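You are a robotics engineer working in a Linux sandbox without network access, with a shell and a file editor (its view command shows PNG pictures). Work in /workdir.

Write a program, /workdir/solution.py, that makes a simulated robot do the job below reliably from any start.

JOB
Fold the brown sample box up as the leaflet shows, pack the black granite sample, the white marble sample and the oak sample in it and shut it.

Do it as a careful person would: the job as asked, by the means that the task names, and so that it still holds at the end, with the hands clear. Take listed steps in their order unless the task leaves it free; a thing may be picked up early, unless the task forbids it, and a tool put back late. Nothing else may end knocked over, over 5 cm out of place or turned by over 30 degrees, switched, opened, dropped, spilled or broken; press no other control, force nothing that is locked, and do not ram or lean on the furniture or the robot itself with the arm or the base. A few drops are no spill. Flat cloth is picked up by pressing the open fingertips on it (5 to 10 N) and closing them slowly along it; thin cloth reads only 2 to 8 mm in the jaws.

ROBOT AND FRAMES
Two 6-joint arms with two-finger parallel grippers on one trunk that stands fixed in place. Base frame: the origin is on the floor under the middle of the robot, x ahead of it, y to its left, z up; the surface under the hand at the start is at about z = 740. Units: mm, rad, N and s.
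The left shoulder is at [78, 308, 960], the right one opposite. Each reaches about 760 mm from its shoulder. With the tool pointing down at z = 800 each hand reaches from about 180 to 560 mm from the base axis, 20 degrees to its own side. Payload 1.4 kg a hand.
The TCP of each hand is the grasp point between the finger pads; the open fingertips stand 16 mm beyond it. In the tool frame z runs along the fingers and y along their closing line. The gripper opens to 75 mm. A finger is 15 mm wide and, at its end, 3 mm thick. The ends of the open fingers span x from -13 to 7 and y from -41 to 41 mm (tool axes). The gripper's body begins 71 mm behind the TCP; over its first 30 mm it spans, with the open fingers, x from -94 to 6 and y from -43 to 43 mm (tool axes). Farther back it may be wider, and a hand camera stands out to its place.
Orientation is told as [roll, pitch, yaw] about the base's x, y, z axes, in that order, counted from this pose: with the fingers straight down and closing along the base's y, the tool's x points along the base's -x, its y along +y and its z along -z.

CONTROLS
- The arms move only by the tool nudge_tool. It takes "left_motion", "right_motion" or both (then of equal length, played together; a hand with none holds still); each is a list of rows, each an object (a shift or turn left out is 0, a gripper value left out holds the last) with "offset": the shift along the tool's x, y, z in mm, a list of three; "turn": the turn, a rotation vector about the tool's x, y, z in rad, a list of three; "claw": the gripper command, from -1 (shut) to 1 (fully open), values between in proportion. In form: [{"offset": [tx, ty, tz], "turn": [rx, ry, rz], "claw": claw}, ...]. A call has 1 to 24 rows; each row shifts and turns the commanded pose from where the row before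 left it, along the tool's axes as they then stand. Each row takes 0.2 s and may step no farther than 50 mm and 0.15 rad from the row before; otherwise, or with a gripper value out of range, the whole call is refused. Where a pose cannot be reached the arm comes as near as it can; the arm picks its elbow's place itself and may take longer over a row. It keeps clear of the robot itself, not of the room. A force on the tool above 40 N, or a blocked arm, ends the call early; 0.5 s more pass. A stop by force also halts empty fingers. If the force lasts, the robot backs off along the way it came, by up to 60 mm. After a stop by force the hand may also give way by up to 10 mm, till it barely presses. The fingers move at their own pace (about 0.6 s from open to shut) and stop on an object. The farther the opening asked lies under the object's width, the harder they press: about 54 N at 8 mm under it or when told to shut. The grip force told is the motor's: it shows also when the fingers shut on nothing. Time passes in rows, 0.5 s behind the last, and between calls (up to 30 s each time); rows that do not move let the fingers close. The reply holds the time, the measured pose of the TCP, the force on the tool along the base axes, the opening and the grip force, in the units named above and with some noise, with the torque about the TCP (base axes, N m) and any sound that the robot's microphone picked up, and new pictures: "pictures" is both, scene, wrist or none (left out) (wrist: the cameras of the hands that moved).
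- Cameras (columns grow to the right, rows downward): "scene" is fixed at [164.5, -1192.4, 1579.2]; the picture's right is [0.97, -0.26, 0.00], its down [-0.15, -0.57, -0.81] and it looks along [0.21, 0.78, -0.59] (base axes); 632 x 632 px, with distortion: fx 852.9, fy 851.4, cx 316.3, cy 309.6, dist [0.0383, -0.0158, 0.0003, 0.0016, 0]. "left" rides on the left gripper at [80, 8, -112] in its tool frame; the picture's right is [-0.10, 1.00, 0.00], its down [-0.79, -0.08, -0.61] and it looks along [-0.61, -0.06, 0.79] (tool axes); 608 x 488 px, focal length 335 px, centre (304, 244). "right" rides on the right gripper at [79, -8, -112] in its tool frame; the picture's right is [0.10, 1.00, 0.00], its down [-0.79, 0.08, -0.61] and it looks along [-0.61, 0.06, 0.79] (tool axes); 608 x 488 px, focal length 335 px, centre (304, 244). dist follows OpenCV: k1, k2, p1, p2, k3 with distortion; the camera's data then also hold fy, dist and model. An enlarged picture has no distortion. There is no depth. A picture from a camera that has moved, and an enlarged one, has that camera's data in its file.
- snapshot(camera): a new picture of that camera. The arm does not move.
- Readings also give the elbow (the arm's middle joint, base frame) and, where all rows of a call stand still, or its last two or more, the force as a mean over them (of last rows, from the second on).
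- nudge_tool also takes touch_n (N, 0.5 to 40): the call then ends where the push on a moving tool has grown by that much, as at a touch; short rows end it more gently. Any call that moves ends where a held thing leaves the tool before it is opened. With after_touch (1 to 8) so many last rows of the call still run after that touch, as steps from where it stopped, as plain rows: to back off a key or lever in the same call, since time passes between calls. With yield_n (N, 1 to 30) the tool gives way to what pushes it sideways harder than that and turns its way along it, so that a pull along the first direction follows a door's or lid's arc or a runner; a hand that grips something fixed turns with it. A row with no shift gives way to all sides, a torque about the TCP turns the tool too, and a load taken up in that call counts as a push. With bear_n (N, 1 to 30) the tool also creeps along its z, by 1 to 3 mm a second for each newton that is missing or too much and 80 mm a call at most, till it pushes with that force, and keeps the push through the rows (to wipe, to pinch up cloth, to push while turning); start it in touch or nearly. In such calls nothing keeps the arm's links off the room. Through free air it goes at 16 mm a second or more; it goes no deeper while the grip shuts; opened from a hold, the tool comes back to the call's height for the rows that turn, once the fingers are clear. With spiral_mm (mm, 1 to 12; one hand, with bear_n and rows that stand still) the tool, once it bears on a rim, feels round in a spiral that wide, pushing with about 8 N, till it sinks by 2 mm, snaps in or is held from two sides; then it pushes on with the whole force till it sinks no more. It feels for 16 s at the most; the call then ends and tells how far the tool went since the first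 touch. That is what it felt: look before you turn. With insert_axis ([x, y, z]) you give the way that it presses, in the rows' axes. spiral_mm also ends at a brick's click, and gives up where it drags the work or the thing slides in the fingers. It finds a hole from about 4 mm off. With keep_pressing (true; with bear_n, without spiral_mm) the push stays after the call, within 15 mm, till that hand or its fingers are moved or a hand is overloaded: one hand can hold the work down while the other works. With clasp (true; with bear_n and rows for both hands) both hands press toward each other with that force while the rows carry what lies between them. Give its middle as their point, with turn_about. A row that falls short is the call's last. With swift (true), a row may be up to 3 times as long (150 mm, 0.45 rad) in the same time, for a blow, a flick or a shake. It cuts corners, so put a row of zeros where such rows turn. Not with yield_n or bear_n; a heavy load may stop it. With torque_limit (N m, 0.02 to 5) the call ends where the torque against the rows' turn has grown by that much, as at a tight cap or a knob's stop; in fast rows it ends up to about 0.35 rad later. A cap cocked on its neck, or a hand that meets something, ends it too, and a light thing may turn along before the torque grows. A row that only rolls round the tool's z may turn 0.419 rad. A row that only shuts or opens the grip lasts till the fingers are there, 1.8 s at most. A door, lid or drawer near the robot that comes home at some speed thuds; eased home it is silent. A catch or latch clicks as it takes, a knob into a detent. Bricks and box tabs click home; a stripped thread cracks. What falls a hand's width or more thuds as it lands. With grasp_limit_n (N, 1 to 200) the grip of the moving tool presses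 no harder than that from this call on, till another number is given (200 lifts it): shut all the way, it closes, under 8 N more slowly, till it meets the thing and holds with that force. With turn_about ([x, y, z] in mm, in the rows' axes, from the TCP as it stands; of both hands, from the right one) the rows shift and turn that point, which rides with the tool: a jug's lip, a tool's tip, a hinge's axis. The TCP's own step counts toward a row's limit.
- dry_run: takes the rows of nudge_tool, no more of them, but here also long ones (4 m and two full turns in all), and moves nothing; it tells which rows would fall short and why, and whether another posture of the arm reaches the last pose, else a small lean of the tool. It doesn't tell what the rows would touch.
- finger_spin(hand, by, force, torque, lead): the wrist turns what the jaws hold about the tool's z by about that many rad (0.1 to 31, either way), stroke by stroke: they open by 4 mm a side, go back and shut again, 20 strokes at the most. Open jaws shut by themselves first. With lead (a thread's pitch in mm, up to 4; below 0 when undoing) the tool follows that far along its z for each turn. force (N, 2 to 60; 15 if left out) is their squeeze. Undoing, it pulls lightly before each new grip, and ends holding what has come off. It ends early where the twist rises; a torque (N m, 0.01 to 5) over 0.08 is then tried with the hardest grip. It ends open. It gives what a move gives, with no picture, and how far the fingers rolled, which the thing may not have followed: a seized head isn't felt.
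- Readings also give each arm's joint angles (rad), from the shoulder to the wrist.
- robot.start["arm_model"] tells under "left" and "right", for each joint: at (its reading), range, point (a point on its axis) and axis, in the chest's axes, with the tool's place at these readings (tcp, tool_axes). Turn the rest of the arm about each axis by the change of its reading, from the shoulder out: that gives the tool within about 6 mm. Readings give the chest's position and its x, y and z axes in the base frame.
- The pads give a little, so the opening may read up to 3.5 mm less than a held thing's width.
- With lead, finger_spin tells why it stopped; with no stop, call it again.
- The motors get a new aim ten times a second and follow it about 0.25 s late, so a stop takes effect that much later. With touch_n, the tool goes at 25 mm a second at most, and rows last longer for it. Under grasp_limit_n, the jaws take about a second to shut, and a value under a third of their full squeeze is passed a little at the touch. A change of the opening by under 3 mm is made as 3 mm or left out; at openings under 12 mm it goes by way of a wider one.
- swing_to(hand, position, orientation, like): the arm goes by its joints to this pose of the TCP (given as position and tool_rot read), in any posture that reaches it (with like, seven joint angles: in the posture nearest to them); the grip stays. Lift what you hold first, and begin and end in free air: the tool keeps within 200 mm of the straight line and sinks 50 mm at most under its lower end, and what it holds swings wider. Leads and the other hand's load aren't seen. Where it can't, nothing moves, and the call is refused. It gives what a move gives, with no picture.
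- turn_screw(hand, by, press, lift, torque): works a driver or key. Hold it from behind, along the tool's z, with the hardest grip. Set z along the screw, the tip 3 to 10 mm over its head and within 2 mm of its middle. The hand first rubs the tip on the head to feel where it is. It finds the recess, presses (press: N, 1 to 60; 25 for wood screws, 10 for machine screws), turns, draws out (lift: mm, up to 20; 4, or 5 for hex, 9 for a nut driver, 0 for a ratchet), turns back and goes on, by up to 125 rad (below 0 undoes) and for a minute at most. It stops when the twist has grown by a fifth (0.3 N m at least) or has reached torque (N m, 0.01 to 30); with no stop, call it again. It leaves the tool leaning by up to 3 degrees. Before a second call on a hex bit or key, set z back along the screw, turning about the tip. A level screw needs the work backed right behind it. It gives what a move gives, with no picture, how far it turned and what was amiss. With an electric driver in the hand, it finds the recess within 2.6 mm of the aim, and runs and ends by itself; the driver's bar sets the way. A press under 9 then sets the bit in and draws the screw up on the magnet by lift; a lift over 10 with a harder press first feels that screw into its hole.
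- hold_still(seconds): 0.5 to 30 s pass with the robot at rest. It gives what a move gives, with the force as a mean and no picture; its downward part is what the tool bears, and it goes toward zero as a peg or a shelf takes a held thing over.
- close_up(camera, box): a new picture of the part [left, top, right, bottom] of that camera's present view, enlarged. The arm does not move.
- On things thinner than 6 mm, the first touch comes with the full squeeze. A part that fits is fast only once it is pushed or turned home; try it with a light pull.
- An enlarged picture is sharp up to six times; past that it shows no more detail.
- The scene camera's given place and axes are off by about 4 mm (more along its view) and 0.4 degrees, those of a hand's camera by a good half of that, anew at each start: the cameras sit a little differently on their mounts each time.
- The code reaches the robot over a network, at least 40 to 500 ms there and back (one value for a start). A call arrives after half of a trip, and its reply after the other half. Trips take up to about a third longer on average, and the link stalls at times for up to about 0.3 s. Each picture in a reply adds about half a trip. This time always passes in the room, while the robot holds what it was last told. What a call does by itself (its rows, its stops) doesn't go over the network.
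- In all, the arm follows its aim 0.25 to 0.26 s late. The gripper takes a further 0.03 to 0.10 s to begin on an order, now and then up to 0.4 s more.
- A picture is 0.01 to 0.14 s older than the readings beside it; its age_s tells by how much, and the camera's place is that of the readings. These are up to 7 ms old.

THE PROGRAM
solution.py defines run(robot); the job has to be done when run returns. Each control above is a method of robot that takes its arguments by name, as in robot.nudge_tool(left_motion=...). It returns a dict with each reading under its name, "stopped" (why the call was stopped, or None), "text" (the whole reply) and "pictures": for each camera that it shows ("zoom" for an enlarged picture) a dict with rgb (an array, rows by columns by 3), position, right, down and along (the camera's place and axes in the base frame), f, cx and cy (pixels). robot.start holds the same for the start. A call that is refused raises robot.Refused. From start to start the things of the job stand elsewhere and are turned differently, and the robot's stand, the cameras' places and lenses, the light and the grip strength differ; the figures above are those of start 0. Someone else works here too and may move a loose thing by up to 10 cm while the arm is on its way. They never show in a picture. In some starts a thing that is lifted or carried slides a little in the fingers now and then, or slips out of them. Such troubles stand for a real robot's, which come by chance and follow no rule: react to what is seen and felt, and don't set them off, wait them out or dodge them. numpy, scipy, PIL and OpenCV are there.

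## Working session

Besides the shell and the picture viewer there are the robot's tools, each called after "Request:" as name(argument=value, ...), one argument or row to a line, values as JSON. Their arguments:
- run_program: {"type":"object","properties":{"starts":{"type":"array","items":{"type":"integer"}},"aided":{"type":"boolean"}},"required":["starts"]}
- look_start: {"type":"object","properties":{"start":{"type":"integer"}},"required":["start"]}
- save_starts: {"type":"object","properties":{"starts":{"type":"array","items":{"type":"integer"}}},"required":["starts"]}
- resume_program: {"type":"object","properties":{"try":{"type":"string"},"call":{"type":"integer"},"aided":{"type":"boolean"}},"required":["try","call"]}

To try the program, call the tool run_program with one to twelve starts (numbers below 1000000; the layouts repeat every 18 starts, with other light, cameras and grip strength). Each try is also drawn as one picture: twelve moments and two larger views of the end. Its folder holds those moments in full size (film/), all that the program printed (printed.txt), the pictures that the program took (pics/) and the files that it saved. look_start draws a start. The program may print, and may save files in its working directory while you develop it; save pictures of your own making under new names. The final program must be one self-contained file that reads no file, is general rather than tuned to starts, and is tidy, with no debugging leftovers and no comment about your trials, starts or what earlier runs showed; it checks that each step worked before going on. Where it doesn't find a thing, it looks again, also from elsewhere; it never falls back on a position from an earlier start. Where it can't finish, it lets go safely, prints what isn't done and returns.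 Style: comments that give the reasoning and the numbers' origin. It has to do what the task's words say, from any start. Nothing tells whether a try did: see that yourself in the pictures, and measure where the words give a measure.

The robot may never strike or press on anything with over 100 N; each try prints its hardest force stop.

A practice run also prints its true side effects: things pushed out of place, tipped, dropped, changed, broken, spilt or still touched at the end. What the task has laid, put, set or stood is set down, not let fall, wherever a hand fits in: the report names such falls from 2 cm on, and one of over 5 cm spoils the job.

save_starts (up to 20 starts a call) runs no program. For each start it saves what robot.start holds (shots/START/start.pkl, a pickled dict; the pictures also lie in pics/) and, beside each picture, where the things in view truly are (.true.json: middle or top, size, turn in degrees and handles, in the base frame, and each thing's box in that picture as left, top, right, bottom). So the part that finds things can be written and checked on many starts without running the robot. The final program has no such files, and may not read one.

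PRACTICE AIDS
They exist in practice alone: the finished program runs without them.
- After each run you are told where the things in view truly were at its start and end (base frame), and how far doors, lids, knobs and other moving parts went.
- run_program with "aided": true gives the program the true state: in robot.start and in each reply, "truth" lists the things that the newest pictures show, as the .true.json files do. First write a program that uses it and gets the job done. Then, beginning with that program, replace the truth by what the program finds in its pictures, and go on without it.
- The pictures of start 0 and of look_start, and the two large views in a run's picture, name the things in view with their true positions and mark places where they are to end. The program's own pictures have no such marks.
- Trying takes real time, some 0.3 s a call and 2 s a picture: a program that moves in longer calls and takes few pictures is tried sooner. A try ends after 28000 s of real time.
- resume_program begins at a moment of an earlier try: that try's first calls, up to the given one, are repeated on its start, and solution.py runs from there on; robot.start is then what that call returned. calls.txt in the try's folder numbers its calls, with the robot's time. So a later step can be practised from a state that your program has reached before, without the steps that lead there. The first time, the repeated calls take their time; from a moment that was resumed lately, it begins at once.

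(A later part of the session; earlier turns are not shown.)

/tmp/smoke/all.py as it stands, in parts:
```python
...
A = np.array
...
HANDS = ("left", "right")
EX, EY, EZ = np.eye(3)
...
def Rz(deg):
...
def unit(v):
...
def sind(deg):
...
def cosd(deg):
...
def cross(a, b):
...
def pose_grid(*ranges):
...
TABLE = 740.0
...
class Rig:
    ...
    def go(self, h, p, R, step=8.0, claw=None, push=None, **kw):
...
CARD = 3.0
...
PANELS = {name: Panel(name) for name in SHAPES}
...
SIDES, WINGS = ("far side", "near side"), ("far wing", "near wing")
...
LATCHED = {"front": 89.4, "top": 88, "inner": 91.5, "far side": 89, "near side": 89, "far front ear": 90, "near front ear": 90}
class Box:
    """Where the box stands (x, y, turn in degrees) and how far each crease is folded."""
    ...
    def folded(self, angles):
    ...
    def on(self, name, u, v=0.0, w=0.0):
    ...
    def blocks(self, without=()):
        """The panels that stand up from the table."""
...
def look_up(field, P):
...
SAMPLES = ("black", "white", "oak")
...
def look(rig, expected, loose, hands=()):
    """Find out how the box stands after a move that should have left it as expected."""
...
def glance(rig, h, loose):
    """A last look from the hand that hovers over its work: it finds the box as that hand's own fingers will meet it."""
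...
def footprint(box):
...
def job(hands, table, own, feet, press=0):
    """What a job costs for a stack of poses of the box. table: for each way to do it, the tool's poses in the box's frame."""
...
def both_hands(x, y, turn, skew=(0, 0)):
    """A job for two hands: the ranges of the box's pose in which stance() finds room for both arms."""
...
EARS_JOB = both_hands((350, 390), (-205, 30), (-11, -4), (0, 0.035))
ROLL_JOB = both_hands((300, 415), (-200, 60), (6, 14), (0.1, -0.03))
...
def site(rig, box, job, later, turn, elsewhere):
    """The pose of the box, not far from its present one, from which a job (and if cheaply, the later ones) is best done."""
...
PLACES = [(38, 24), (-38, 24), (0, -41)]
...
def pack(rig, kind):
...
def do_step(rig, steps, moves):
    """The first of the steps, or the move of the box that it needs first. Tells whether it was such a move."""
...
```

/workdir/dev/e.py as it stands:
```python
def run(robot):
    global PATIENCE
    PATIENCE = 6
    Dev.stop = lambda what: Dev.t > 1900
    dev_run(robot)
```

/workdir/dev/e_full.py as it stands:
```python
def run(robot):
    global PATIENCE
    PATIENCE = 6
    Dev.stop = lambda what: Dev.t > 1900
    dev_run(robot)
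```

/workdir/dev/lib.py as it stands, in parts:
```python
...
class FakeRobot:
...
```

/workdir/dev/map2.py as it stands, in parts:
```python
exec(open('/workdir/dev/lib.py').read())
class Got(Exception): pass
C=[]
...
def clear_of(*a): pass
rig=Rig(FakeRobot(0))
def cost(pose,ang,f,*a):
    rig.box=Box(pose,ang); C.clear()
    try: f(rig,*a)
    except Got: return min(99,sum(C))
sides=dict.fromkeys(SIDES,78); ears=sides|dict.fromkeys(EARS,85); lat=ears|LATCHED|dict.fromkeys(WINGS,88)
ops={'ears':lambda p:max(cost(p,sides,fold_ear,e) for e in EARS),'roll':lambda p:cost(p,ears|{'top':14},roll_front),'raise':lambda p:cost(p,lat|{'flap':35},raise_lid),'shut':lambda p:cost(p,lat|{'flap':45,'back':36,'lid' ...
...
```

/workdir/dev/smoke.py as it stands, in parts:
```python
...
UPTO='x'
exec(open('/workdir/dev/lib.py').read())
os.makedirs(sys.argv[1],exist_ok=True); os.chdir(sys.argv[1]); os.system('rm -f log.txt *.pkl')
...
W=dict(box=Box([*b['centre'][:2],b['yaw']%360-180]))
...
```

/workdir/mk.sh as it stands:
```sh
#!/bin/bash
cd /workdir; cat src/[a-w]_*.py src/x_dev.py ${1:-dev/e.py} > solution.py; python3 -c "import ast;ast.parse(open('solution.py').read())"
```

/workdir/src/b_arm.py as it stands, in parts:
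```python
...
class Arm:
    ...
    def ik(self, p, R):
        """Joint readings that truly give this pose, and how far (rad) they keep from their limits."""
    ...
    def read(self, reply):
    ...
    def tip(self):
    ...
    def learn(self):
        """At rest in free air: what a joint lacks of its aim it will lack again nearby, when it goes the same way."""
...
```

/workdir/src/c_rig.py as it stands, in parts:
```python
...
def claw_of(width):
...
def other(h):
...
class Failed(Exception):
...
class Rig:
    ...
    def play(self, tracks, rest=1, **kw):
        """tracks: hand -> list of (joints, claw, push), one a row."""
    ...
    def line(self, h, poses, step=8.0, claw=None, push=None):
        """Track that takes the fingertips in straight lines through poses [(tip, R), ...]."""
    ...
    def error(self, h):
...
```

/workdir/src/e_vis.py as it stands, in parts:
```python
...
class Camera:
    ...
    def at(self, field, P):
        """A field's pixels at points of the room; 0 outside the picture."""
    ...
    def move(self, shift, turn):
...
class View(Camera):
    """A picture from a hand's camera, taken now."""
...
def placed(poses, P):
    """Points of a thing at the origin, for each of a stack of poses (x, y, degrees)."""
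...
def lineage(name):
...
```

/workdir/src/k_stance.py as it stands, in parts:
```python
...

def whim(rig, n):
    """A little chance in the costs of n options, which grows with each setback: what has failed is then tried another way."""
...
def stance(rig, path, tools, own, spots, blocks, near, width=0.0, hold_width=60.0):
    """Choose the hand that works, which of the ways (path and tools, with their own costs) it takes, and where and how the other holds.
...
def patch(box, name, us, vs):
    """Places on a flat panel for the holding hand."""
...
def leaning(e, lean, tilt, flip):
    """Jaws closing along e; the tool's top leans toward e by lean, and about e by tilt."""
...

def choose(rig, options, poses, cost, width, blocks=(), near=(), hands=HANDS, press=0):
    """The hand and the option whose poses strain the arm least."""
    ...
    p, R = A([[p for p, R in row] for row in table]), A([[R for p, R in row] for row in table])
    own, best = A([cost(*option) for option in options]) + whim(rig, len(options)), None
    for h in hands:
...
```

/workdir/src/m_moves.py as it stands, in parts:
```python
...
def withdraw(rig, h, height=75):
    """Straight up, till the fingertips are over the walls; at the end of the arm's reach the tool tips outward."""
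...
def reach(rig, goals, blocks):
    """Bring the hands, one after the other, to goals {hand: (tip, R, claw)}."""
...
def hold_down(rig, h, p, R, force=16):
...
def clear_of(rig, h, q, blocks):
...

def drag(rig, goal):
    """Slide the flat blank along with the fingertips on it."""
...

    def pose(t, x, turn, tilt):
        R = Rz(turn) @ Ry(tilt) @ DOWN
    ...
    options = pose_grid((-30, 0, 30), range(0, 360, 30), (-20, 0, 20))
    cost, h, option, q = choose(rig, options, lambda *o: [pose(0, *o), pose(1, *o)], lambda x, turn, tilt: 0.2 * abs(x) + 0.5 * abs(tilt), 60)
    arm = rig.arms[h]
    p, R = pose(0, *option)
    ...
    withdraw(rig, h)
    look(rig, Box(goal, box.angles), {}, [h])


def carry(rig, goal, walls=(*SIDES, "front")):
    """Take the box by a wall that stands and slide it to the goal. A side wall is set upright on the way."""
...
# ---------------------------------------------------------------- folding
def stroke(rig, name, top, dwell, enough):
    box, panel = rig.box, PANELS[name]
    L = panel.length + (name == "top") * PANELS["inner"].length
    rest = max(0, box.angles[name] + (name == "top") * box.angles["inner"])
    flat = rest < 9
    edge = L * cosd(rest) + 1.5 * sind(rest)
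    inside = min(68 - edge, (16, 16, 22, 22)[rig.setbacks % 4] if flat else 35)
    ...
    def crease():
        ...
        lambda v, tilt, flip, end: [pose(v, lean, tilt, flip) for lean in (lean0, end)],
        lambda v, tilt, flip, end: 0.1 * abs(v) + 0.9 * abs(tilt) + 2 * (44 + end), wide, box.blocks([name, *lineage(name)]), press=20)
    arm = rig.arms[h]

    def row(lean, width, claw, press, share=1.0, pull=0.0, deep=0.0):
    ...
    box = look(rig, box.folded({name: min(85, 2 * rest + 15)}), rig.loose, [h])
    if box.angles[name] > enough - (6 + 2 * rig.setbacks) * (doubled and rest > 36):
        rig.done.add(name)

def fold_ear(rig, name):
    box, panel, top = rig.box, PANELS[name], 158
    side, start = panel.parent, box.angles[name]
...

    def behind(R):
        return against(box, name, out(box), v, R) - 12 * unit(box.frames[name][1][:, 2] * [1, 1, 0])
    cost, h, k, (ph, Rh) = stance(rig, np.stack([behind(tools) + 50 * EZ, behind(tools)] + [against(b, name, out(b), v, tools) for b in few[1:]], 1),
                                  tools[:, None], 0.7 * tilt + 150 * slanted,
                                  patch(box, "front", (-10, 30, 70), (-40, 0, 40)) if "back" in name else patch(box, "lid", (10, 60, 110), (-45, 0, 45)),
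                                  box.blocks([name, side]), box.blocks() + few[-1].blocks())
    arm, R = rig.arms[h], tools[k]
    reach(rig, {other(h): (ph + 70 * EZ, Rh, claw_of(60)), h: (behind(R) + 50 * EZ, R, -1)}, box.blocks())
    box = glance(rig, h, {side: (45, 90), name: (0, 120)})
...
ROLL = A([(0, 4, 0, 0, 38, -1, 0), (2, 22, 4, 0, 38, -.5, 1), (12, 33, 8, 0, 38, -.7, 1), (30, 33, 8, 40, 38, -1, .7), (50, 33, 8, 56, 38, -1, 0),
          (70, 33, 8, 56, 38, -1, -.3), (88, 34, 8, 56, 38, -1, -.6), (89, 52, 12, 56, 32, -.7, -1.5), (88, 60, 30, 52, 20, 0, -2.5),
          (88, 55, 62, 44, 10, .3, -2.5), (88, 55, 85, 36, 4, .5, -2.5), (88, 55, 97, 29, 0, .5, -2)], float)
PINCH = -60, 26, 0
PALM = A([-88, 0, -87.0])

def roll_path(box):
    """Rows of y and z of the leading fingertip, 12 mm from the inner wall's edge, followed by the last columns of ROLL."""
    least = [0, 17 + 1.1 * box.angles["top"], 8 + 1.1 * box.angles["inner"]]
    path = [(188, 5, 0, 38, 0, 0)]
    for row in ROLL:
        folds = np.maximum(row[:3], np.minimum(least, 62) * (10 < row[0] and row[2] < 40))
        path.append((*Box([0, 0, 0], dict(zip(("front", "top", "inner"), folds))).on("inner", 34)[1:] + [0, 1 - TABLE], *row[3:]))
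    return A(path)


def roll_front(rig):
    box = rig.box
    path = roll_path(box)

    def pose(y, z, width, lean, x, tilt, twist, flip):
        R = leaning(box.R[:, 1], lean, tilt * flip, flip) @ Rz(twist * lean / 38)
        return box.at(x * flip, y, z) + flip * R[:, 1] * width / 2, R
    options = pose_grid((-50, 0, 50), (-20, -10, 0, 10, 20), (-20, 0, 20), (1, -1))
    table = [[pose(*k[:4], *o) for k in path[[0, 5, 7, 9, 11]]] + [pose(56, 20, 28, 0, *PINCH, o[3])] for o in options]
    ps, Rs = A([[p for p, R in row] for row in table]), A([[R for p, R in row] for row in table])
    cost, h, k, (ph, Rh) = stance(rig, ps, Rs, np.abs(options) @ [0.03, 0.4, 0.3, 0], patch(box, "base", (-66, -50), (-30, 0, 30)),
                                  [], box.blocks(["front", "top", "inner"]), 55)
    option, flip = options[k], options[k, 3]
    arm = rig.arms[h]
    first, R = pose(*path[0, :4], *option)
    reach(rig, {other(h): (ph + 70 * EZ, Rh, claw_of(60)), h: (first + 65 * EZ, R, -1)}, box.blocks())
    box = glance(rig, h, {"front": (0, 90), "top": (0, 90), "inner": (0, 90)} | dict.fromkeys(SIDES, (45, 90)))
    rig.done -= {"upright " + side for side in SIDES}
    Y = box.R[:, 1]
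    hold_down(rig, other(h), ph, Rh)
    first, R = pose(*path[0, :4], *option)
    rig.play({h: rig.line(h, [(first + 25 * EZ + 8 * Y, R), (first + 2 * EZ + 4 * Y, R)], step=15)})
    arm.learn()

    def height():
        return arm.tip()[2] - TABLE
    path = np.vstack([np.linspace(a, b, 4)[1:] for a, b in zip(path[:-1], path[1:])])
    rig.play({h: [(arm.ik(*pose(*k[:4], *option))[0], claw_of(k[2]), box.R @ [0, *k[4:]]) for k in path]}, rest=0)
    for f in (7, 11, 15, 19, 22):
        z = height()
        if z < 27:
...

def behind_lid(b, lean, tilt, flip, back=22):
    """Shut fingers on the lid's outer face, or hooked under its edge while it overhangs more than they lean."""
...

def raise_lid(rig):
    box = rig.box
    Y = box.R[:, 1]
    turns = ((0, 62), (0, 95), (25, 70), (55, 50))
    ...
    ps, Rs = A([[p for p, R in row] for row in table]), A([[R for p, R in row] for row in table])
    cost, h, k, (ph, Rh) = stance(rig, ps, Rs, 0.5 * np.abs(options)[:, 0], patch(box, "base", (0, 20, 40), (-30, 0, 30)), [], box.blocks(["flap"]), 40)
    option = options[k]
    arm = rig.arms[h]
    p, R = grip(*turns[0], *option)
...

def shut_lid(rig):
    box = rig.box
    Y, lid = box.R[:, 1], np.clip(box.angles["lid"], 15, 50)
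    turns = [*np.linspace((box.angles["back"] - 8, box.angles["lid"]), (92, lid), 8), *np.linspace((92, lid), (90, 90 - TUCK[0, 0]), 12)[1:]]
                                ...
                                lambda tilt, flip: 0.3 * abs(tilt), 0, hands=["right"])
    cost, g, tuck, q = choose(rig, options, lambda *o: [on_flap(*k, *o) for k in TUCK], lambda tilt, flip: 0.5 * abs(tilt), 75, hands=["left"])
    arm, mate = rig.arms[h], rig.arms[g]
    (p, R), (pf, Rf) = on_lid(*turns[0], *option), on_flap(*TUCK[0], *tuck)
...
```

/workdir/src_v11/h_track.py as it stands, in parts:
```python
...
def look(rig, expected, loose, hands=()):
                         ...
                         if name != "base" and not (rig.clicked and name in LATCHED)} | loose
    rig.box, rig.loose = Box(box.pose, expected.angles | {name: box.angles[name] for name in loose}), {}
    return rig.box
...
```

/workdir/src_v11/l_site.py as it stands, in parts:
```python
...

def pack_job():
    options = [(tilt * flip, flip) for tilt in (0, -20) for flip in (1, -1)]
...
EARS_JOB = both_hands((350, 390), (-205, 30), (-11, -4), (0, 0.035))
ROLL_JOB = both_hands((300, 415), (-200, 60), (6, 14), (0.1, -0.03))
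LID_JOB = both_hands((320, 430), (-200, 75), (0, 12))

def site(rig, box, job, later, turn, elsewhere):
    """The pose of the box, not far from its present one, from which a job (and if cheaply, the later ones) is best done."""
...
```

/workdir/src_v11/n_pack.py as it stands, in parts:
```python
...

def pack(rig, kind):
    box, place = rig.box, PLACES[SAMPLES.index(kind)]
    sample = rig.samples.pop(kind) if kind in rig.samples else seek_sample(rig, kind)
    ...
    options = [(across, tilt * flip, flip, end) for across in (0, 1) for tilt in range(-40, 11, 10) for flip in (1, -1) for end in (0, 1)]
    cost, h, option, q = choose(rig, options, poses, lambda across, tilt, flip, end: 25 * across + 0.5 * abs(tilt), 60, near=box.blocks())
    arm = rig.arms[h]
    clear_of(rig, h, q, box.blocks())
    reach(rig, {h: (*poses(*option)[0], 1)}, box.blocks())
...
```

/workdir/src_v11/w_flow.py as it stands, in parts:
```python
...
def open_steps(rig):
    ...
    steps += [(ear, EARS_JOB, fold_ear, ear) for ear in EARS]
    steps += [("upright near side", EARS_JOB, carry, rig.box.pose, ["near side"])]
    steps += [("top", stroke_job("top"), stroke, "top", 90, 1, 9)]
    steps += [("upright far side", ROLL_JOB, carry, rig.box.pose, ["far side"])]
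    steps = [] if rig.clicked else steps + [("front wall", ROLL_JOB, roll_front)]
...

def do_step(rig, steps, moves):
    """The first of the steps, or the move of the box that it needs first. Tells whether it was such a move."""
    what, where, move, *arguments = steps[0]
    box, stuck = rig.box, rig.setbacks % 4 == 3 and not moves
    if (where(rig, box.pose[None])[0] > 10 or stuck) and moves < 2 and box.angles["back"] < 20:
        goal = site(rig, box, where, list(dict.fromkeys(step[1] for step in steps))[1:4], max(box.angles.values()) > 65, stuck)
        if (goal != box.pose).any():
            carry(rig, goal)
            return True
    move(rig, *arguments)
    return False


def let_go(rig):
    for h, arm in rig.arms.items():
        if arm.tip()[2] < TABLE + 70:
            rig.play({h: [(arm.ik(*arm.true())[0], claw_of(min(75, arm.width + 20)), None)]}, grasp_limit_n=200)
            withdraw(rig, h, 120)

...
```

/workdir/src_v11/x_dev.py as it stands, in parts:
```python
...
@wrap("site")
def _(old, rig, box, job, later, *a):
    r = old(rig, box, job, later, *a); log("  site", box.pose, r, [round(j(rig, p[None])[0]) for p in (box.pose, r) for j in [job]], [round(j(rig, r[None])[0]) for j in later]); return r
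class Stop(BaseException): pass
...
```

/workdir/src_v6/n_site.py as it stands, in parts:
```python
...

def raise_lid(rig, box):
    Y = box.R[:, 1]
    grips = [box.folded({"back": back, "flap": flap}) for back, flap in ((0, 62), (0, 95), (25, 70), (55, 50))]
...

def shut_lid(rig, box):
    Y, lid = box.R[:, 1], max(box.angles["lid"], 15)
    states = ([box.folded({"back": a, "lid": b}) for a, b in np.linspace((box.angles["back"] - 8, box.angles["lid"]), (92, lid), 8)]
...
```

```bash
cd /workdir && cat > /tmp/e2.py <<'E'
import sys; sys.path.insert(0,'/workdir/dev'); from ed import *
# ---- moves as generators
cut('m','def drag(rig, goal):','    def pose(t, x','''def drag(rig, box, goal):
    """Slide the flat blank along with the fingertips on it."""
    way = np.r_[goal[:2] - box.pose[:2], 0]

''')
sub('m','''0.2 * abs(x) + 0.5 * abs(tilt), 60)
''','''0.2 * abs(x) + 0.5 * abs(tilt), 60, box.blocks())
    yield cost
''')
sub('m','look(rig, Box(goal, box.angles), {}, [h])','look(rig, Box(box.pose + way, box.angles), {}, [h])')
cut('m','def carry(rig, goal',None,'''def wall_grip(box, wall, lean, v, tilt, flip):
    """Jaws round a wall, 20 mm over its crease."""
    return box.on(wall, 20, v, 3.5 * (wall == "front")), leaning(unit(box.frames[wall][1][:, 2] * [1, 1, 0]), lean, tilt * flip, flip)


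GRIPS = [(v, tilt, flip) for v in (-30, 30) for tilt in (-20, 0) for flip in (1, -1)]


def carry(rig, box, goal, walls=(*SIDES, "front")):
    """Take the box by a wall that stands and slide it to the goal. A side wall is set upright on the way."""
    walls = [name for name in walls if box.angles[name] > (35 if name in rig.done else 65) and (name in SIDES or rig.clicked)]

    def pose(t, angle, wall, follow, *grip):
        b = Box(box.pose + t * (goal - box.pose), box.angles | {wall: angle or box.angles[wall]})
        return wall_grip(b, wall, follow * (b.angles[wall] - 90), *grip)
    options = [(wall, follow, *grip) for wall in walls for follow in (0, 0.5, 1) for grip in GRIPS]
    if options:
        cost, h, option, q = choose(rig, options, lambda *o: [pose(0, None, *o), pose(0.5, 90, *o), pose(1, 90, *o)],
                                    lambda wall, follow, v, tilt, flip: 0.3 * abs(tilt) + 0.3 * (1 - follow) * (90 - box.angles[wall])
                                    + 8 * ("upright " + wall in rig.done), 45, near=box.blocks(), lift=55)
    if not options or cost > AWKWARD and (goal != box.pose)[:2].any():
        yield from drag(rig, box, goal)
        return
    yield cost
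    arm, wall = rig.arms[h], option[0]
    p, R = pose(0, None, *option)
    clear_of(rig, h, q, box.blocks())
    reach(rig, {h: (p - 55 * R[:, 2], R, claw_of(40 if box.angles[wall] > 65 else 60))}, box.blocks())
    box = glance(rig, h, {} if rig.clicked else {wall: (30, 90)})
    rig.play({h: rig.line(h, [pose(0, None, *option)], step=15)}, rest=0)
    rig.play({h: [(arm.aim, -1, None)]}, rest=8, grasp_limit_n=10)
    upright = 90 if rig.clicked else 93
    option = (wall, 1, *option[2:])
    n = math.ceil(np.linalg.norm((goal - box.pose) * [1, 1, 4]) / 16)
    rig.play({h: rig.line(h, [pose(0, upright, *option)], step=15)
              + [(arm.ik(*pose(t, upright, *option))[0], -1, None) for t in np.linspace(0, 1, n + 1)[1:]]}, rest=max(1, 12 - n))
    rig.play({h: [(arm.aim, claw_of(40), None)]}, grasp_limit_n=200)
    withdraw(rig, h)
    if look(rig, Box(goal, box.angles | dict.fromkeys(rig.loose, 81)), rig.loose, [h]).angles[wall] > 75 - 3 * rig.setbacks:
        rig.done.add("upright " + wall)


def set_upright(rig, box, side):
    return carry(rig, box, box.pose, [side])
''')
sub('m','''def stroke(rig, name, top, dwell, enough):
    box, panel = rig.box, PANELS[name]''','''def stroke(rig, box, name, top, dwell, enough):
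    panel = PANELS[name]''')
sub('m','flat = rest < 9\n','flat = rest < 9 or name == "top"\n')
sub('m','''lineage(name)]), press=20)
''','''lineage(name)]), press=20)
    yield cost
''')
sub('m','''    if box.angles[name] > enough - (6 + 2 * rig.setbacks) * (doubled and rest > 36):''','''    if box.angles[name] > enough - (6 + 2 * rig.setbacks if doubled and rest > 36 else 0.7 * rig.setbacks):''')
sub('m','''def fold_ear(rig, name):
    box, panel, top = rig.box, PANELS[name], 158''','''def fold_ear(rig, box, name):
    panel, top = PANELS[name], 158''')
sub('m','''box.blocks() + few[-1].blocks())
''','''box.blocks() + few[-1].blocks())
    yield cost
''')
sub('m','''def raise_lid(rig):
    box = rig.box
''','''def raise_lid(rig, box):
''')
sub('m','''box.blocks(["flap"]), 40)
''','''box.blocks(["flap"]), 40)
    yield cost
''')
sub('m','''def shut_lid(rig):
    box = rig.box
''','''def shut_lid(rig, box):
''')
sub('m','''    cost, g, tuck, q = choose(rig, options, lambda *o: [on_flap(*k, *o) for k in TUCK], lambda tilt, flip: 0.5 * abs(tilt), 75, hands=["left"])
''','''    more, g, tuck, q = choose(rig, options, lambda *o: [on_flap(*k, *o) for k in TUCK], lambda tilt, flip: 0.5 * abs(tilt), 75, hands=["left"])
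    yield cost + more
''')
sub('n','''def pack(rig, kind):
    box, place = rig.box, PLACES[SAMPLES.index(kind)]''','''def pack(rig, box, kind):
    place = PLACES[SAMPLES.index(kind)]''')
sub('n','''60, near=box.blocks())
''','''60, near=box.blocks())
    yield cost
''')
sub('k','hands=HANDS, press=0):','hands=HANDS, press=0, lift=0):')
sub('k','''    own, best = A([cost(*option) for''','''    if lift:
        p, R = np.concatenate([p, p[:, [0, -1]] + lift * EZ], 1), np.concatenate([R, R[:, [0, -1]]], 1)
    own, best = A([cost(*option) for''')
sub('k','def whim(','AWKWARD = 100\n\n\ndef whim(')
# ---- roll
cut('m','def roll_path(box):','def behind_lid','''def roll_path(box):
    """Rows of y and z of the leading fingertip, 12 mm from the inner wall's edge, followed by the last columns of ROLL."""
    least = [0, 17 + 1.1 * box.angles["top"], 8 + 1.1 * box.angles["inner"]]
    path = [(188, 5, 0, 38, 0, 0)]
    for row in ROLL:
        folds = np.maximum(row[:3], np.minimum(least, 62) * (10 < row[0] and row[2] < 40))
        path.append((*Box([0, 0, 0], dict(zip(("front", "top", "inner"), folds))).on("inner", 34)[1:] + [0, 1 - TABLE], *row[3:]))
    if box.angles["top"] + box.angles["inner"] > 75:
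        outer = [(142, 6), (128, 6), (119, 14), (113, 23), (106, 30), (97, 35), (88, 37), (87, 37), (89, 39)]
        path[:9] = [(y - width * cosd(38), z + width * sind(38), width, 38, -1.5 * (y < 140), 0) for (y, z), width in zip(outer, [75] * 8 + [58])]
    return A(path)


def roll_front(rig, box):
    path = roll_path(box)

    def pose(y, z, width, lean, x, tilt, twist, flip):
        R = leaning(box.R[:, 1], lean, tilt * flip, flip) @ Rz(twist * lean / 38)
        return box.at(x * flip, y, z) + flip * R[:, 1] * width / 2, R
    options = pose_grid((-50, 0, 50), (-20, -10, 0, 10, 20), (-20, 0, 20), (1, -1))
    table = [[pose(*k[:4], *o) for k in path[[0, 5, 7, 9, 11]]] + [pose(56, 20, 28, 0, *PINCH, o[3])] for o in options]
    ps, Rs = A([[p for p, R in row] for row in table]), A([[R for p, R in row] for row in table])
    cost, h, k, (ph, Rh) = stance(rig, ps, Rs, np.abs(options) @ [0.03, 0.4, 0.3, 0], patch(box, "base", (-66, -50), (-30, 0, 30)),
                                  [], box.blocks(["front", "top", "inner"]), 55)
    yield cost - 20
    option, flip = options[k], options[k, 3]
    arm = rig.arms[h]
    first, R = pose(*path[0, :4], *option)
    reach(rig, {other(h): (ph + 70 * EZ, Rh, claw_of(60)), h: (first + 65 * EZ, R, claw_of(path[0, 2]))}, box.blocks())
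    box = glance(rig, h, {"front": (0, 90), "top": (0, 90), "inner": (0, 110)} | dict.fromkeys(SIDES, (45, 90)))
    X, Y = box.R[:, 0], box.R[:, 1]
    hold_down(rig, other(h), ph, Rh)
    first, R = pose(*path[0, :4], *option)
    rig.play({h: rig.line(h, [(first + 25 * EZ + 8 * Y, R), (first + 2 * EZ + 4 * Y, R)], step=15)})
    arm.learn()

    def height():
        return arm.tip()[2] - TABLE

    def check_wall():
        view = View(rig, h)
        if view.at(view.card, A([box.at(x, 115) for x in range(-70, 71, 10)])).sum() > 2:
            raise Failed("the front wall isn't up")
    path = np.vstack([np.linspace(a, b, 4)[1:] for a, b in zip(path[:-1], path[1:])])
    rig.play({h: [(arm.ik(*pose(*k[:4], *option))[0], claw_of(k[2]), box.R @ [0, *k[4:]]) for k in path]}, rest=0)
    check_wall()
    for f in (7, 11, 15, 19, 22):
        z = height()
        if z < 27:
            break
        y = np.interp(z, [25, 35, 45], [56, 48, 41])
        rig.play({h: [(arm.ik(*pose(y, z + dz, 92 - y, 0, *option))[0], claw_of(92 - y), t * f * (-EZ + max(3, 48 - z) / 60 * Y))
                      for dz, t in [(8, 0)] * (5 if z > 35 else 0) + [(0, 0.3), (-3, 0.7), (-6, 1)]]}, rest=3)
    if height() > 32:
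        rig.done -= {"upright " + side for side in SIDES}
        raise Failed("the inner wall rests on an ear")
    check_wall()
    R = pose(0, 0, 0, 0, *PINCH, flip)[1]

    def seat(option):
        """Slide the fingers along the wall to where they pinch, and lower the palm on it. Gives the fingertips' height."""
        for pull, width in ((0, 36), (2, 42), (4, 48)):
            if height() < 19:
                rig.go(h, *pose(88 - width, 24, width, 0, *option), step=30, claw=claw_of(width), push=pull * EZ, rest=2, grasp_limit_n=200)
        slide = flip * max(-2, (PINCH[0] - option[0]) / 30)
        rig.play({h: [(arm.ik(*pose(56, 21, 28, 0, *o))[0], claw_of(30), slide * X) for o in np.linspace(option, (*PINCH, flip), 7)]})
        for _ in range(3):
            if abs(rig.error(h) @ X) > 10:
                slide -= np.clip(0.15 * rig.error(h) @ X, -2, 2)
                rig.play({h: [(arm.aim, claw_of(30), slide * X + EZ)]}, rest=2)
        rig.play({h: [(arm.ik(*pose(56, z, 28, 0, *PINCH, flip))[0], claw_of(30), None) for z in (16, 11)]})
        return np.clip(height(), 13, 19)

    def press(f, y, width, rest, up=3, **kw):
        F = -f * (EZ + 0.1 * Y)
        push = np.r_[F, cross(R @ PALM, F)] if f else None
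        p = pose(y, low, 0, 0, *PINCH, flip)[0]
        rig.play({h: [(arm.ik(p + (F / 12 if f else up * EZ) * k, R)[0], claw_of(width), push) for k in (0.9, 1)]}, rest=rest, **kw)
    for attempt in range(12):
        if attempt % 4 == 0:
            low = seat((*PINCH, flip) if attempt else option)
            press(14, 70, 28, 1)
            press(24, 70, 28, 1)
            press(24, 70, 37, 10)
        press(0, 78 if attempt % 4 else 70, arm.width, 1)
        press(0, 78, 0, 5, grasp_limit_n=25)
        for _ in range(6):
            if arm.width > 12:
                press(0, 78, arm.width + 4, 2, 7, grasp_limit_n=200)
                press(0, 78, 0, 8, 7)
        if arm.width < 6:
            raise Failed("the double wall isn't in the jaws")
        press(14, 78, 0, 1, grasp_limit_n=25)
        press(24, 78, 0, 1)
        if not rig.clicked:
            press(24, 78, 9.4, 6, grasp_limit_n=200)
        if not rig.clicked:
            press(24, 78, 22, 6)
        if rig.clicked:
            break
    rig.play({h: [(arm.aim, claw_of(34), arm.push)] * 3 + [(arm.aim, claw_of(34), None)]}, grasp_limit_n=200)
    withdraw(rig, h, 120)
    withdraw(rig, other(h))
    if rig.clicked:
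        look(rig, box.folded(LATCHED), {}, HANDS)
    else:
        look(rig, box, rig.loose, HANDS)


''')
# ---- sites
sub('l','ROLL_JOB = both_hands((300, 415)','ROLL_JOB = both_hands((290, 415)')
sub('l','def pack_job():','''def upright_job(side):
    box = Box([0, 0, 0], {side: 80})
    table = [[(p + lift * EZ, R) for lift in (0, 55)] for p, R in (wall_grip(box, side, -3, *grip) for grip in GRIPS)]
    return job(HANDS, table, A([0.3 * abs(tilt) for v, tilt, flip in GRIPS]), A([[0, 0, TABLE]]))


def pack_job():''')
cut('l','def site(rig',None,'''def site(rig, box, job, effort, later, turn, elsewhere):
    """The pose of the box, not far from its present one, from which a job (and if cheaply, the later ones) is best done."""
    edge = footprint(Box([0, 0, 0], box.angles))
    now = look_up(rig.clear, placed(box.pose[None], edge)).min()

    def ranked(d):
        d = np.vstack([np.zeros(3), d if turn else d[d[:, 2] == 0]])
        cost = 0.03 * np.linalg.norm(d * [1, 1, 3], axis=1) + 8 * d.any(1) + 40 * elsewhere * (np.linalg.norm(d * [1, 1, 3], axis=1) < 30)
        for t in (1, 0.75, 0.5, 0.25):
            way = placed(box.pose + t * d, edge)
            cost = cost + 3 * np.maximum(0, 50 - look_up(rig.firm, way.mean(1)))
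            cost = cost + 2 * np.maximum(0, (15 if t == 1 else min(now, 8)) - look_up(rig.clear, way).min(1)) * d.any(1)
            d, cost = d[cost < cost.min() + 60], cost[cost < cost.min() + 60]
        for weight, limit, each in [(1, 500, job)] + [(0.3, 30, each) for each in later]:
            cost = cost + weight * np.minimum(each(rig, box.pose + d), limit)
            keep = np.argsort(cost)[:600]
            d, cost = d[keep], cost[keep]
        return d, cost
    coarse = ranked(pose_grid(range(-180, 181, 20), range(-360, 361, 30), np.arange(-90, 91, 7.5)))[0]
    fine = coarse[:4, None] + pose_grid((-10, 0, 10), range(-20, 21, 10), (-2.5, 0, 2.5))
    tried = []
    for d, cost in zip(*ranked(np.vstack([coarse[:200], *fine]))):
        if len(tried) == 20 or tried and cost > min(tried)[0]:
            break
        if all(np.linalg.norm((d - before) * [1, 1, 4]) > 22 for total, *before in tried):
            tried.append((cost + max(0, effort(Box(box.pose + d, box.angles)) - 30), *d))
    return box.pose + min(tried)[1:]
''')
sub('w','("upright near side", EARS_JOB, carry, rig.box.pose, ["near side"])','("upright near side", upright_job("near side"), set_upright, "near side")')
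sub('w','("upright far side", ROLL_JOB, carry, rig.box.pose, ["far side"])','("upright far side", upright_job("far side"), set_upright, "far side")')
sub('w','stroke, "top", 90, 1, 9)','stroke, "top", 90, 1, 12.5)')
cut('w','def do_step(',None,'''def do_step(rig, steps, moves):
    """The first of the steps, or the move of the box that it needs first. Tells whether it was such a move."""
    what, where, move, *arguments = steps[0]
    box, stuck = rig.box, rig.setbacks % 4 == 3 and not moves
    doing, goal = move(rig, box, *arguments), box.pose
    cost = next(doing)
    if (where(rig, box.pose[None])[0] > 10 or cost > 45 or stuck) and moves < 2 and "back wall" not in rig.done:
        goal = site(rig, box, where, lambda b: next(move(rig, b, *arguments)), list(dict.fromkeys(step[1] for step in steps))[1:4],
                    max(box.angles.values()) > 65, stuck)
    shifting = (goal != box.pose).any()
    if shifting:
        doing = carry(rig, box, goal)
        cost = next(doing)
    if cost > AWKWARD * (1 + rig.setbacks / 2):
        raise Failed("it is out of reach")
    next(doing, None)
    return shifting
''')
sub('h','{name: box.angles[name] for name in loose}','{name: max(0, box.angles[name]) for name in loose}')
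sub('x','''def _(old, rig, box, job, later, *a):
    r = old(rig, box, job, later, *a);''','''def _(old, rig, box, job, effort, later, *a):
    r = old(rig, box, job, effort, later, *a);''')
E
python3 /tmp/e2.py && cp dev/e_full.py dev/e.py && ./mk.sh && cat dev/sm.sh && cat dev/smoke.py
```

```text
#!/bin/bash
# smoke several layouts, two at a time; show sites and dear choices
cd /workdir; export OMP_NUM_THREADS=1
echo $@ | tr ' ' '\n' | xargs -P2 -I{} python3 dev/smoke.py {} >/dev/null
for n in $@; do echo "== $n"; awk '/^STEP/{s=$2" "$3" "$4} /site|FAILED|Error|END/{print s":"$0} /stance|choose/{if($3>30)print s":"$0}' /tmp/smoke/$n/log.txt | sed 's/  */ /g; s/ call.*: / : /' | cut -c1-150; done
# kinematic smoke test: perfect tracking, drawn pictures, every move does what is expected
UPTO='x'
exec(open('/workdir/dev/lib.py').read())
os.makedirs(sys.argv[1],exist_ok=True); os.chdir(sys.argv[1]); os.system('rm -f log.txt *.pkl')
n=int(sys.argv[1]); T=start_truth(n); b=T['brown sample box']
W=dict(box=Box([*b['centre'][:2],b['yaw']%360-180]))
S={k:A([*t['centre'],t['yaw']]) for k in SAMPLES for m,t in T.items() if m.startswith(k)}
S0=S['white'][:3].copy()
FOOT=A([footprint(W['box'])[:,0].max()+38,W['box'].pose[1]-20,740])
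def render(rig,h):
    c=Camera(rig,h,rig.arms[h].q+rig.arms[h].lag); im=np.full((*c.open.shape,3),(120,128,120),np.uint8); box=W['box']
    def poly(P,col,edge=False):
        uv=cv2.convexHull(((c.project(P)-.5)*8).astype(np.int32)); cv2.fillConvexPoly(im,uv,col,cv2.LINE_AA,3)
        if edge: cv2.polylines(im,[uv],True,(120,90,60),1,cv2.LINE_AA,3)
    for y in range(-210,210,30):
        for u in range(0,280,40):
            P=FOOT+pose_grid((u,u+41),(y,y+31),[0])@Ry(-64).T
            if ((P-c.p)@c.R[:,2]).min()>30: poly(P,(235,230,235))
    t=T.get('sample board',dict(yaw=S['white'][3],centre=S0-16*EZ)); poly(pose_grid((-50,50),(-130,130),(-6,6))@Rz(t['yaw']).T+t['centre'],(200,165,120))
    for name in sorted(PANELS,key=lambda m:box.on(m,PANELS[m].length/2)[2]): poly(A([box.on(name,*p) for p in PANELS[name].outline]),(200,158,110),abs(box.angles[name])>5)
    for k,col in zip(SAMPLES,((30,30,30),(220,215,220),(200,135,75))):
        if box.angles['lid']<60: poly(pose_grid((-30,30),(-25,25),(-10,10))@Rz(S[k][3]).T+S[k][:3],col)
    return im
def _call(self,name,**kw):
    for a in self.arms.values(): a.q=a.aim.copy(); a.width=max((a.claw+1)*37.5,W.get('held',0))
    if any(a.push is not None and a.push[2]<-23 and a.claw<-.9 for a in self.arms.values()): self.clicked=True
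    return dict(stopped=None,text='t:',pictures={kw['camera']:dict(rgb=render(self,kw['camera']))} if name=='snapshot' else {},t=Dev.t+.8+.2*max([len(v) for k,v in kw.items() if 'motion' in k and name!='dry_run']+[0]))
@wrap('look')
def _(old,rig,expected,*a,**k):
    W['box']=expected; return old(rig,expected,*a,**k)
@wrap('pack')
def _(old,rig,kind):
    W['held']=49.5
    try: return old(rig,kind)
    finally: W['held']=0
@wrap('withdraw')
def _(old,rig,h,*a):
    p=rig.arms[h].tip()
    if W.get("held") and np.linalg.norm(p-W["box"].o)<70 and p[2]<760 and [k for k in SAMPLES if S[k][2]>760]:
        k=[k for k in SAMPLES if S[k][2]>760][0]; S[k]=A([*p[:2],753,W['box'].pose[2]])
    return old(rig,h,*a)
dev_run(FakeRobot(n))
```

```bash
cd /workdir && python3 - <<'E'
s=open('dev/smoke.py').read()
s=s.replace('''def _(old,rig,kind):
    W['held']=49.5
    try: return old(rig,kind)
    finally: W['held']=0
''','''def _(old,rig,box,kind):
    g=old(rig,box,kind); yield next(g)
    W['held']=49.5
    try: next(g,None)
    finally: W['held']=0
@wrap('hold_down')
def _(old,rig,*a):
    if 'front' in rig.loose: W['box']=W['box'].folded(LATCHED); W['held']=9
    return old(rig,*a)
''').replace('if W.get("held") and','if W.get("held",0)>40 and')
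open('dev/smoke.py','w').write(s)
E
time dev/sm.sh 7 8
```

```text
== 7
near side : site [ 280.7 -180.9 -43.4] [ 350.7 -220.9 -15.9] [335, 0] [26, 0, 0]
far back ear: site [ 348.9 -223.9 -15.4] [ 348.9 -213.9 -17.9] [30, 19] [0, 114, 0]
far back ear: site [ 348.6 -215. -17.9] [ 348.6 -215. -17.9] [21, 21] [0, 115, 0]
near back ear: stance right 64
near back ear: stance right 50
near back ear: site [ 349.1 -214. -18. ] [ 359.1 -224. -13. ] [19, 29] [0, 0, 114]
near back ear: stance right 52
near back ear: site [ 359.3 -223.4 -12.9] [ 359.3 -223.4 -12.9] [28, 28] [0, 113, 0]
far front ear: stance left 368
far front ear: stance left 415
far front ear: stance left 361
far front ear: stance left 128
far front ear: stance left 150
far front ear: stance left 389
far front ear: stance left 422
far front ear: stance left 280
far front ear: stance left 475
far front ear: stance left 420
far front ear: stance left 206
far front ear: stance left 223
far front ear: stance left 681
far front ear: stance left 410
far front ear: site [ 357.7 -223.1 -13. ] [ 317.7 -223.1 -13. ] [28, 60] [20, 0, 100]
far front ear: stance left 391
far front ear: stance left 400
far front ear: stance left 55
far front ear: stance left 35
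far front ear: stance left 390
far front ear: stance left 215
far front ear: stance left 481
far front ear: site [ 317.1 -223.8 -13. ] [ 337.1 -213.8 -10.5] [62, 34] [0, 88, 0]
far front ear: stance left 67
near front ear: stance left 46
near front ear: site [ 337.5 -213.6 -10.6] [ 347.5 -213.6 -18.1] [33, 20] [0, 0, 114]
near front ear: site [ 347.5 -213.9 -18.1] [ 347.5 -213.9 -18.1] [21, 21] [0, 114, 0]
front wall : stance left 1124
front wall : stance left 38
front wall : site [ 347.8 -212.7 -17.4] [ 297.8 -202.7 12.6] [111, 11] [4, 0, 0]
front wall : stance left 37
front wall : stance left 37
front wall : site [ 298.4 -202.1 12.6] [ 298.4 -202.1 12.6] [11, 11] [5, 0, 0]
back wall : stance right 33
back wall : site [ 294. -199.6 12. ] [ 294. -109.6 -0.5] [534, 42] [12, 12, 12]
back wall : site [ 293.7 -109.7 -0.1] [ 293.7 -109.7 -0.1] [41, 41] [12, 12, 12]
lid call 564:END real 60 sim 1085 cpu 60
== 8
near side : site [ 303.3 -210.3 -34.5] [ 353.3 -180.3 -17. ] [27, 0] [7, 0, 0]
far front ear: stance left 203
far front ear: stance left 139
far front ear: stance left 114
far front ear: stance left 525
far front ear: stance left 136
far front ear: stance left 62
far front ear: stance left 407
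far front ear: site [ 350.5 -183.1 -17. ] [ 350.5 -173.1 -7. ] [7, 16] [0, 0, 0]
far front ear: site [ 350. -173.9 -7. ] [ 350. -173.9 -7. ] [16, 16] [0, 0, 61]
near front ear: site [ 350.7 -173.6 -6.8] [ 350.7 -183.6 -11.8] [16, 7] [0, 0, 77]
front wall : stance left 917
front wall : stance left 36
front wall : site [ 347.3 -181.5 -11.7] [ 317.3 -181.5 10.8] [76, 7] [0, 0, 0]
front wall : stance left 36
back wall : stance right 31
back wall : site [ 318.2 -176.7 9.8] [328.2 -76.7 2.3] [509, 10] [10, 10, 10]
oak sample : FAILED Moved() ['do_step', 'pack', 'glance']
lid call 572:END real 50 sim 1112 cpu 49
real	1m0.201s
user	1m47.386s
sys	0m1.883s
```

```bash
cd /workdir && export OMP_NUM_THREADS=1; python3 dev/map2.py ffe,nfe 'range(320,401,20)' '(-220,-180)' 'range(-20,11,10)' > /tmp/o1 2>&1 &
cd /workdir; sleep 2; cat > /tmp/e3.py <<'E'
import sys; sys.path.insert(0,'/workdir/dev'); from ed import *
sub('m','''patch(box, "front", (-10, 30, 70), (-40, 0, 40)) if "back" in name else patch(box, "lid", (10, 60, 110), (-45, 0, 45)),''','spots,')
sub('m','''
    def behind(R):''','''    spots = A([box.at(x, y, CARD) for x in (-45, 0, 45) for y in (-240, -190, -140, 70, 110, 150)])
    spots = spots[np.linalg.norm(spots - few[2].on(name, panel.length), axis=1) > 100]

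    def behind(R):''')
E
python3 /tmp/e3.py; python3 dev/map2.py ffe,nfe 'range(320,401,20)' '(-220,-180)' 'range(-20,11,10)' > /tmp/o2 2>&1; wait; cat /tmp/o1 /tmp/o2;  python3 dev/lg.py '073_start42' 'far front ear' | cut -c1-120
```

```text
ffe groups y (-220, -180) theta range(-20, 11, 10)
Traceback (most recent call last):
  File "/workdir/dev/map2.py", line 20, in <module>
    for x in xs: print(x,' | '.join(' '.join('%2d'%ops[name]([x,y,t]) for t in ts) for y in ys))
                         ~~~~~~~~~~^^^^^^^^^^^^^^^^^^^^^^^^^^^^^^^^^^^^^^^^^^^^^^^^^^^^^^^^^^^^
  File "/workdir/dev/map2.py", line 20, in <genexpr>
    for x in xs: print(x,' | '.join(' '.join('%2d'%ops[name]([x,y,t]) for t in ts) for y in ys))
                                    ~~~~~~~~^^^^^^^^^^^^^^^^^^^^^^^^^^^^^^^^^^^^^^
  File "/workdir/dev/map2.py", line 20, in <genexpr>
    for x in xs: print(x,' | '.join(' '.join('%2d'%ops[name]([x,y,t]) for t in ts) for y in ys))
                                                   ~~~~~~~~~^^^^^^^^^
  File "/workdir/dev/map2.py", line 16, in <lambda>
    for e in EARS: ops[ABBR[e]]=lambda p,e=e:cost(p,sides,fold_ear,e)
                                             ~~~~^^^^^^^^^^^^^^^^^^^^
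  File "/workdir/dev/map2.py", line 12, in cost
    try: f(rig,*a)
         ~^^^^^^^^
TypeError: fold_ear() missing 1 required positional argument: 'name'
ffe groups y (-220, -180) theta range(-20, 11, 10)
Traceback (most recent call last):
  File "/workdir/dev/map2.py", line 20, in <module>
    for x in xs: print(x,' | '.join(' '.join('%2d'%ops[name]([x,y,t]) for t in ts) for y in ys))
                         ~~~~~~~~~~^^^^^^^^^^^^^^^^^^^^^^^^^^^^^^^^^^^^^^^^^^^^^^^^^^^^^^^^^^^^
  File "/workdir/dev/map2.py", line 20, in <genexpr>
    for x in xs: print(x,' | '.join(' '.join('%2d'%ops[name]([x,y,t]) for t in ts) for y in ys))
                                    ~~~~~~~~^^^^^^^^^^^^^^^^^^^^^^^^^^^^^^^^^^^^^^
  File "/workdir/dev/map2.py", line 20, in <genexpr>
    for x in xs: print(x,' | '.join(' '.join('%2d'%ops[name]([x,y,t]) for t in ts) for y in ys))
                                                   ~~~~~~~~~^^^^^^^^^
  File "/workdir/dev/map2.py", line 16, in <lambda>
    for e in EARS: ops[ABBR[e]]=lambda p,e=e:cost(p,sides,fold_ear,e)
                                             ~~~~^^^^^^^^^^^^^^^^^^^^
  File "/workdir/dev/map2.py", line 12, in cost
    try: f(rig,*a)
         ~^^^^^^^^
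TypeError: fold_ear() missing 1 required positional argument: 'name'
## 073_start42 far front ear call 220 t414
stance left 41
222 r(-45,-136,72.1) e(-0,2,-1) w60.0 g0 F-1
224 l(109,68,135.2) e(-43,-64,80) w0.0 g37 F1
225 l(148,131,51.7) e(-4,-1,-3) w0.0 g37 F2
glance l [-0.9 -0. -0.1] 0.97
227 r(-44,-137,8.9) e(0,2,-1) w60.0 g0 F3
228 r(-44,-138,1.7) e(0,0,3) w60.0 g0 F5
229 r(-43,-138,1.4) e(1,-0,1) w59.8 g0 F13
230 l(56,68,29.4) e(-21,29,5) w0.0 g37 F2 ffe114
231 l(77,41,23.1) e(-0,2,-1) w0.0 g37 F2 fs73 ffe156
232 l(60,108,20.6) e(-2,2,-8) w0.0 g38 F2 ffe88
233 l(63,107,71.4) e(0,1,-4) w0.0 g37 F-3
234 r(-41,-137,73.3) e(2,0,-2) w60.0 g0 F-4
238 r(-15,-34,194.7) e(-1,-3,-2) w75.0 g0 F-4
look 239 lrr [0.96, 0.99, 0.98] [ 389.8 -205.8 -15.6] fs71 ffe88 | err [ 1.5 -0.5 0.6] ns-3 cpu0.8
```

```bash
cd /workdir && python3 - <<'E'
s=open('dev/map2.py').read()
i=s.index('class Got'); j=s.index('sides=dict')
s=s[:i]+'''rig=Rig(FakeRobot(0))
def cost(pose,ang,f,*a): return min(99,next(f(rig,Box(pose,ang),*a)))
'''+s[j:]
open('dev/map2.py','w').write(s)
E
export OMP_NUM_THREADS=1; (time python3 dev/map2.py ffe,nfe 'range(320,401,20)' '(-220,-180)' 'range(-20,11,10)') > /tmp/o1 2>&1 &
cd /workdir; python3 dev/map2.py fbe,nbe 'range(320,401,20)' '(-220,-180)' 'range(-20,11,10)' > /tmp/o2 2>&1; wait; cat /tmp/o1 /tmp/o2
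```

```text
ffe groups y (-220, -180) theta range(-20, 11, 10)
320 23 20 19 32 | 18 14 11 23
340 27 26 16 36 | 21 16 20 24
360 28 34 21 30 | 29 19 10 19
380 29 45 22 30 | 23 38 18 16
400 33 41 56 32 | 35 36 22 38
nfe groups y (-220, -180) theta range(-20, 11, 10)
320 17 22 99 99 | 16 33 62 99
340 22 45 63 99 |  8 33 42 99
360 14 33 54 89 |  9 24 46 80
380 25 40 47 81 |  4 19 42 60
400 23 35 46 39 |  1 17 31 36

real	0m22.140s
user	0m19.251s
sys	0m2.688s
fbe groups y (-220, -180) theta range(-20, 11, 10)
320  0  0  0  0 |  0  0  0  1
340  0  0  0  0 |  0  0  0  0
360  0  0  0  1 |  1  0  0  1
380  0  0  0  0 |  1  0  1  0
400  0  0  0  0 |  0  0  0  0
nbe groups y (-220, -180) theta range(-20, 11, 10)
320 99 99 37  2 | 99 99 30  4
340 99 39  6  0 | 99 33  5  0
360 41 13  1  0 | 31  8  0  0
380 17  2  0  0 | 21  1  0  0
400  8  5  0  0 | 10  0  0  0
```

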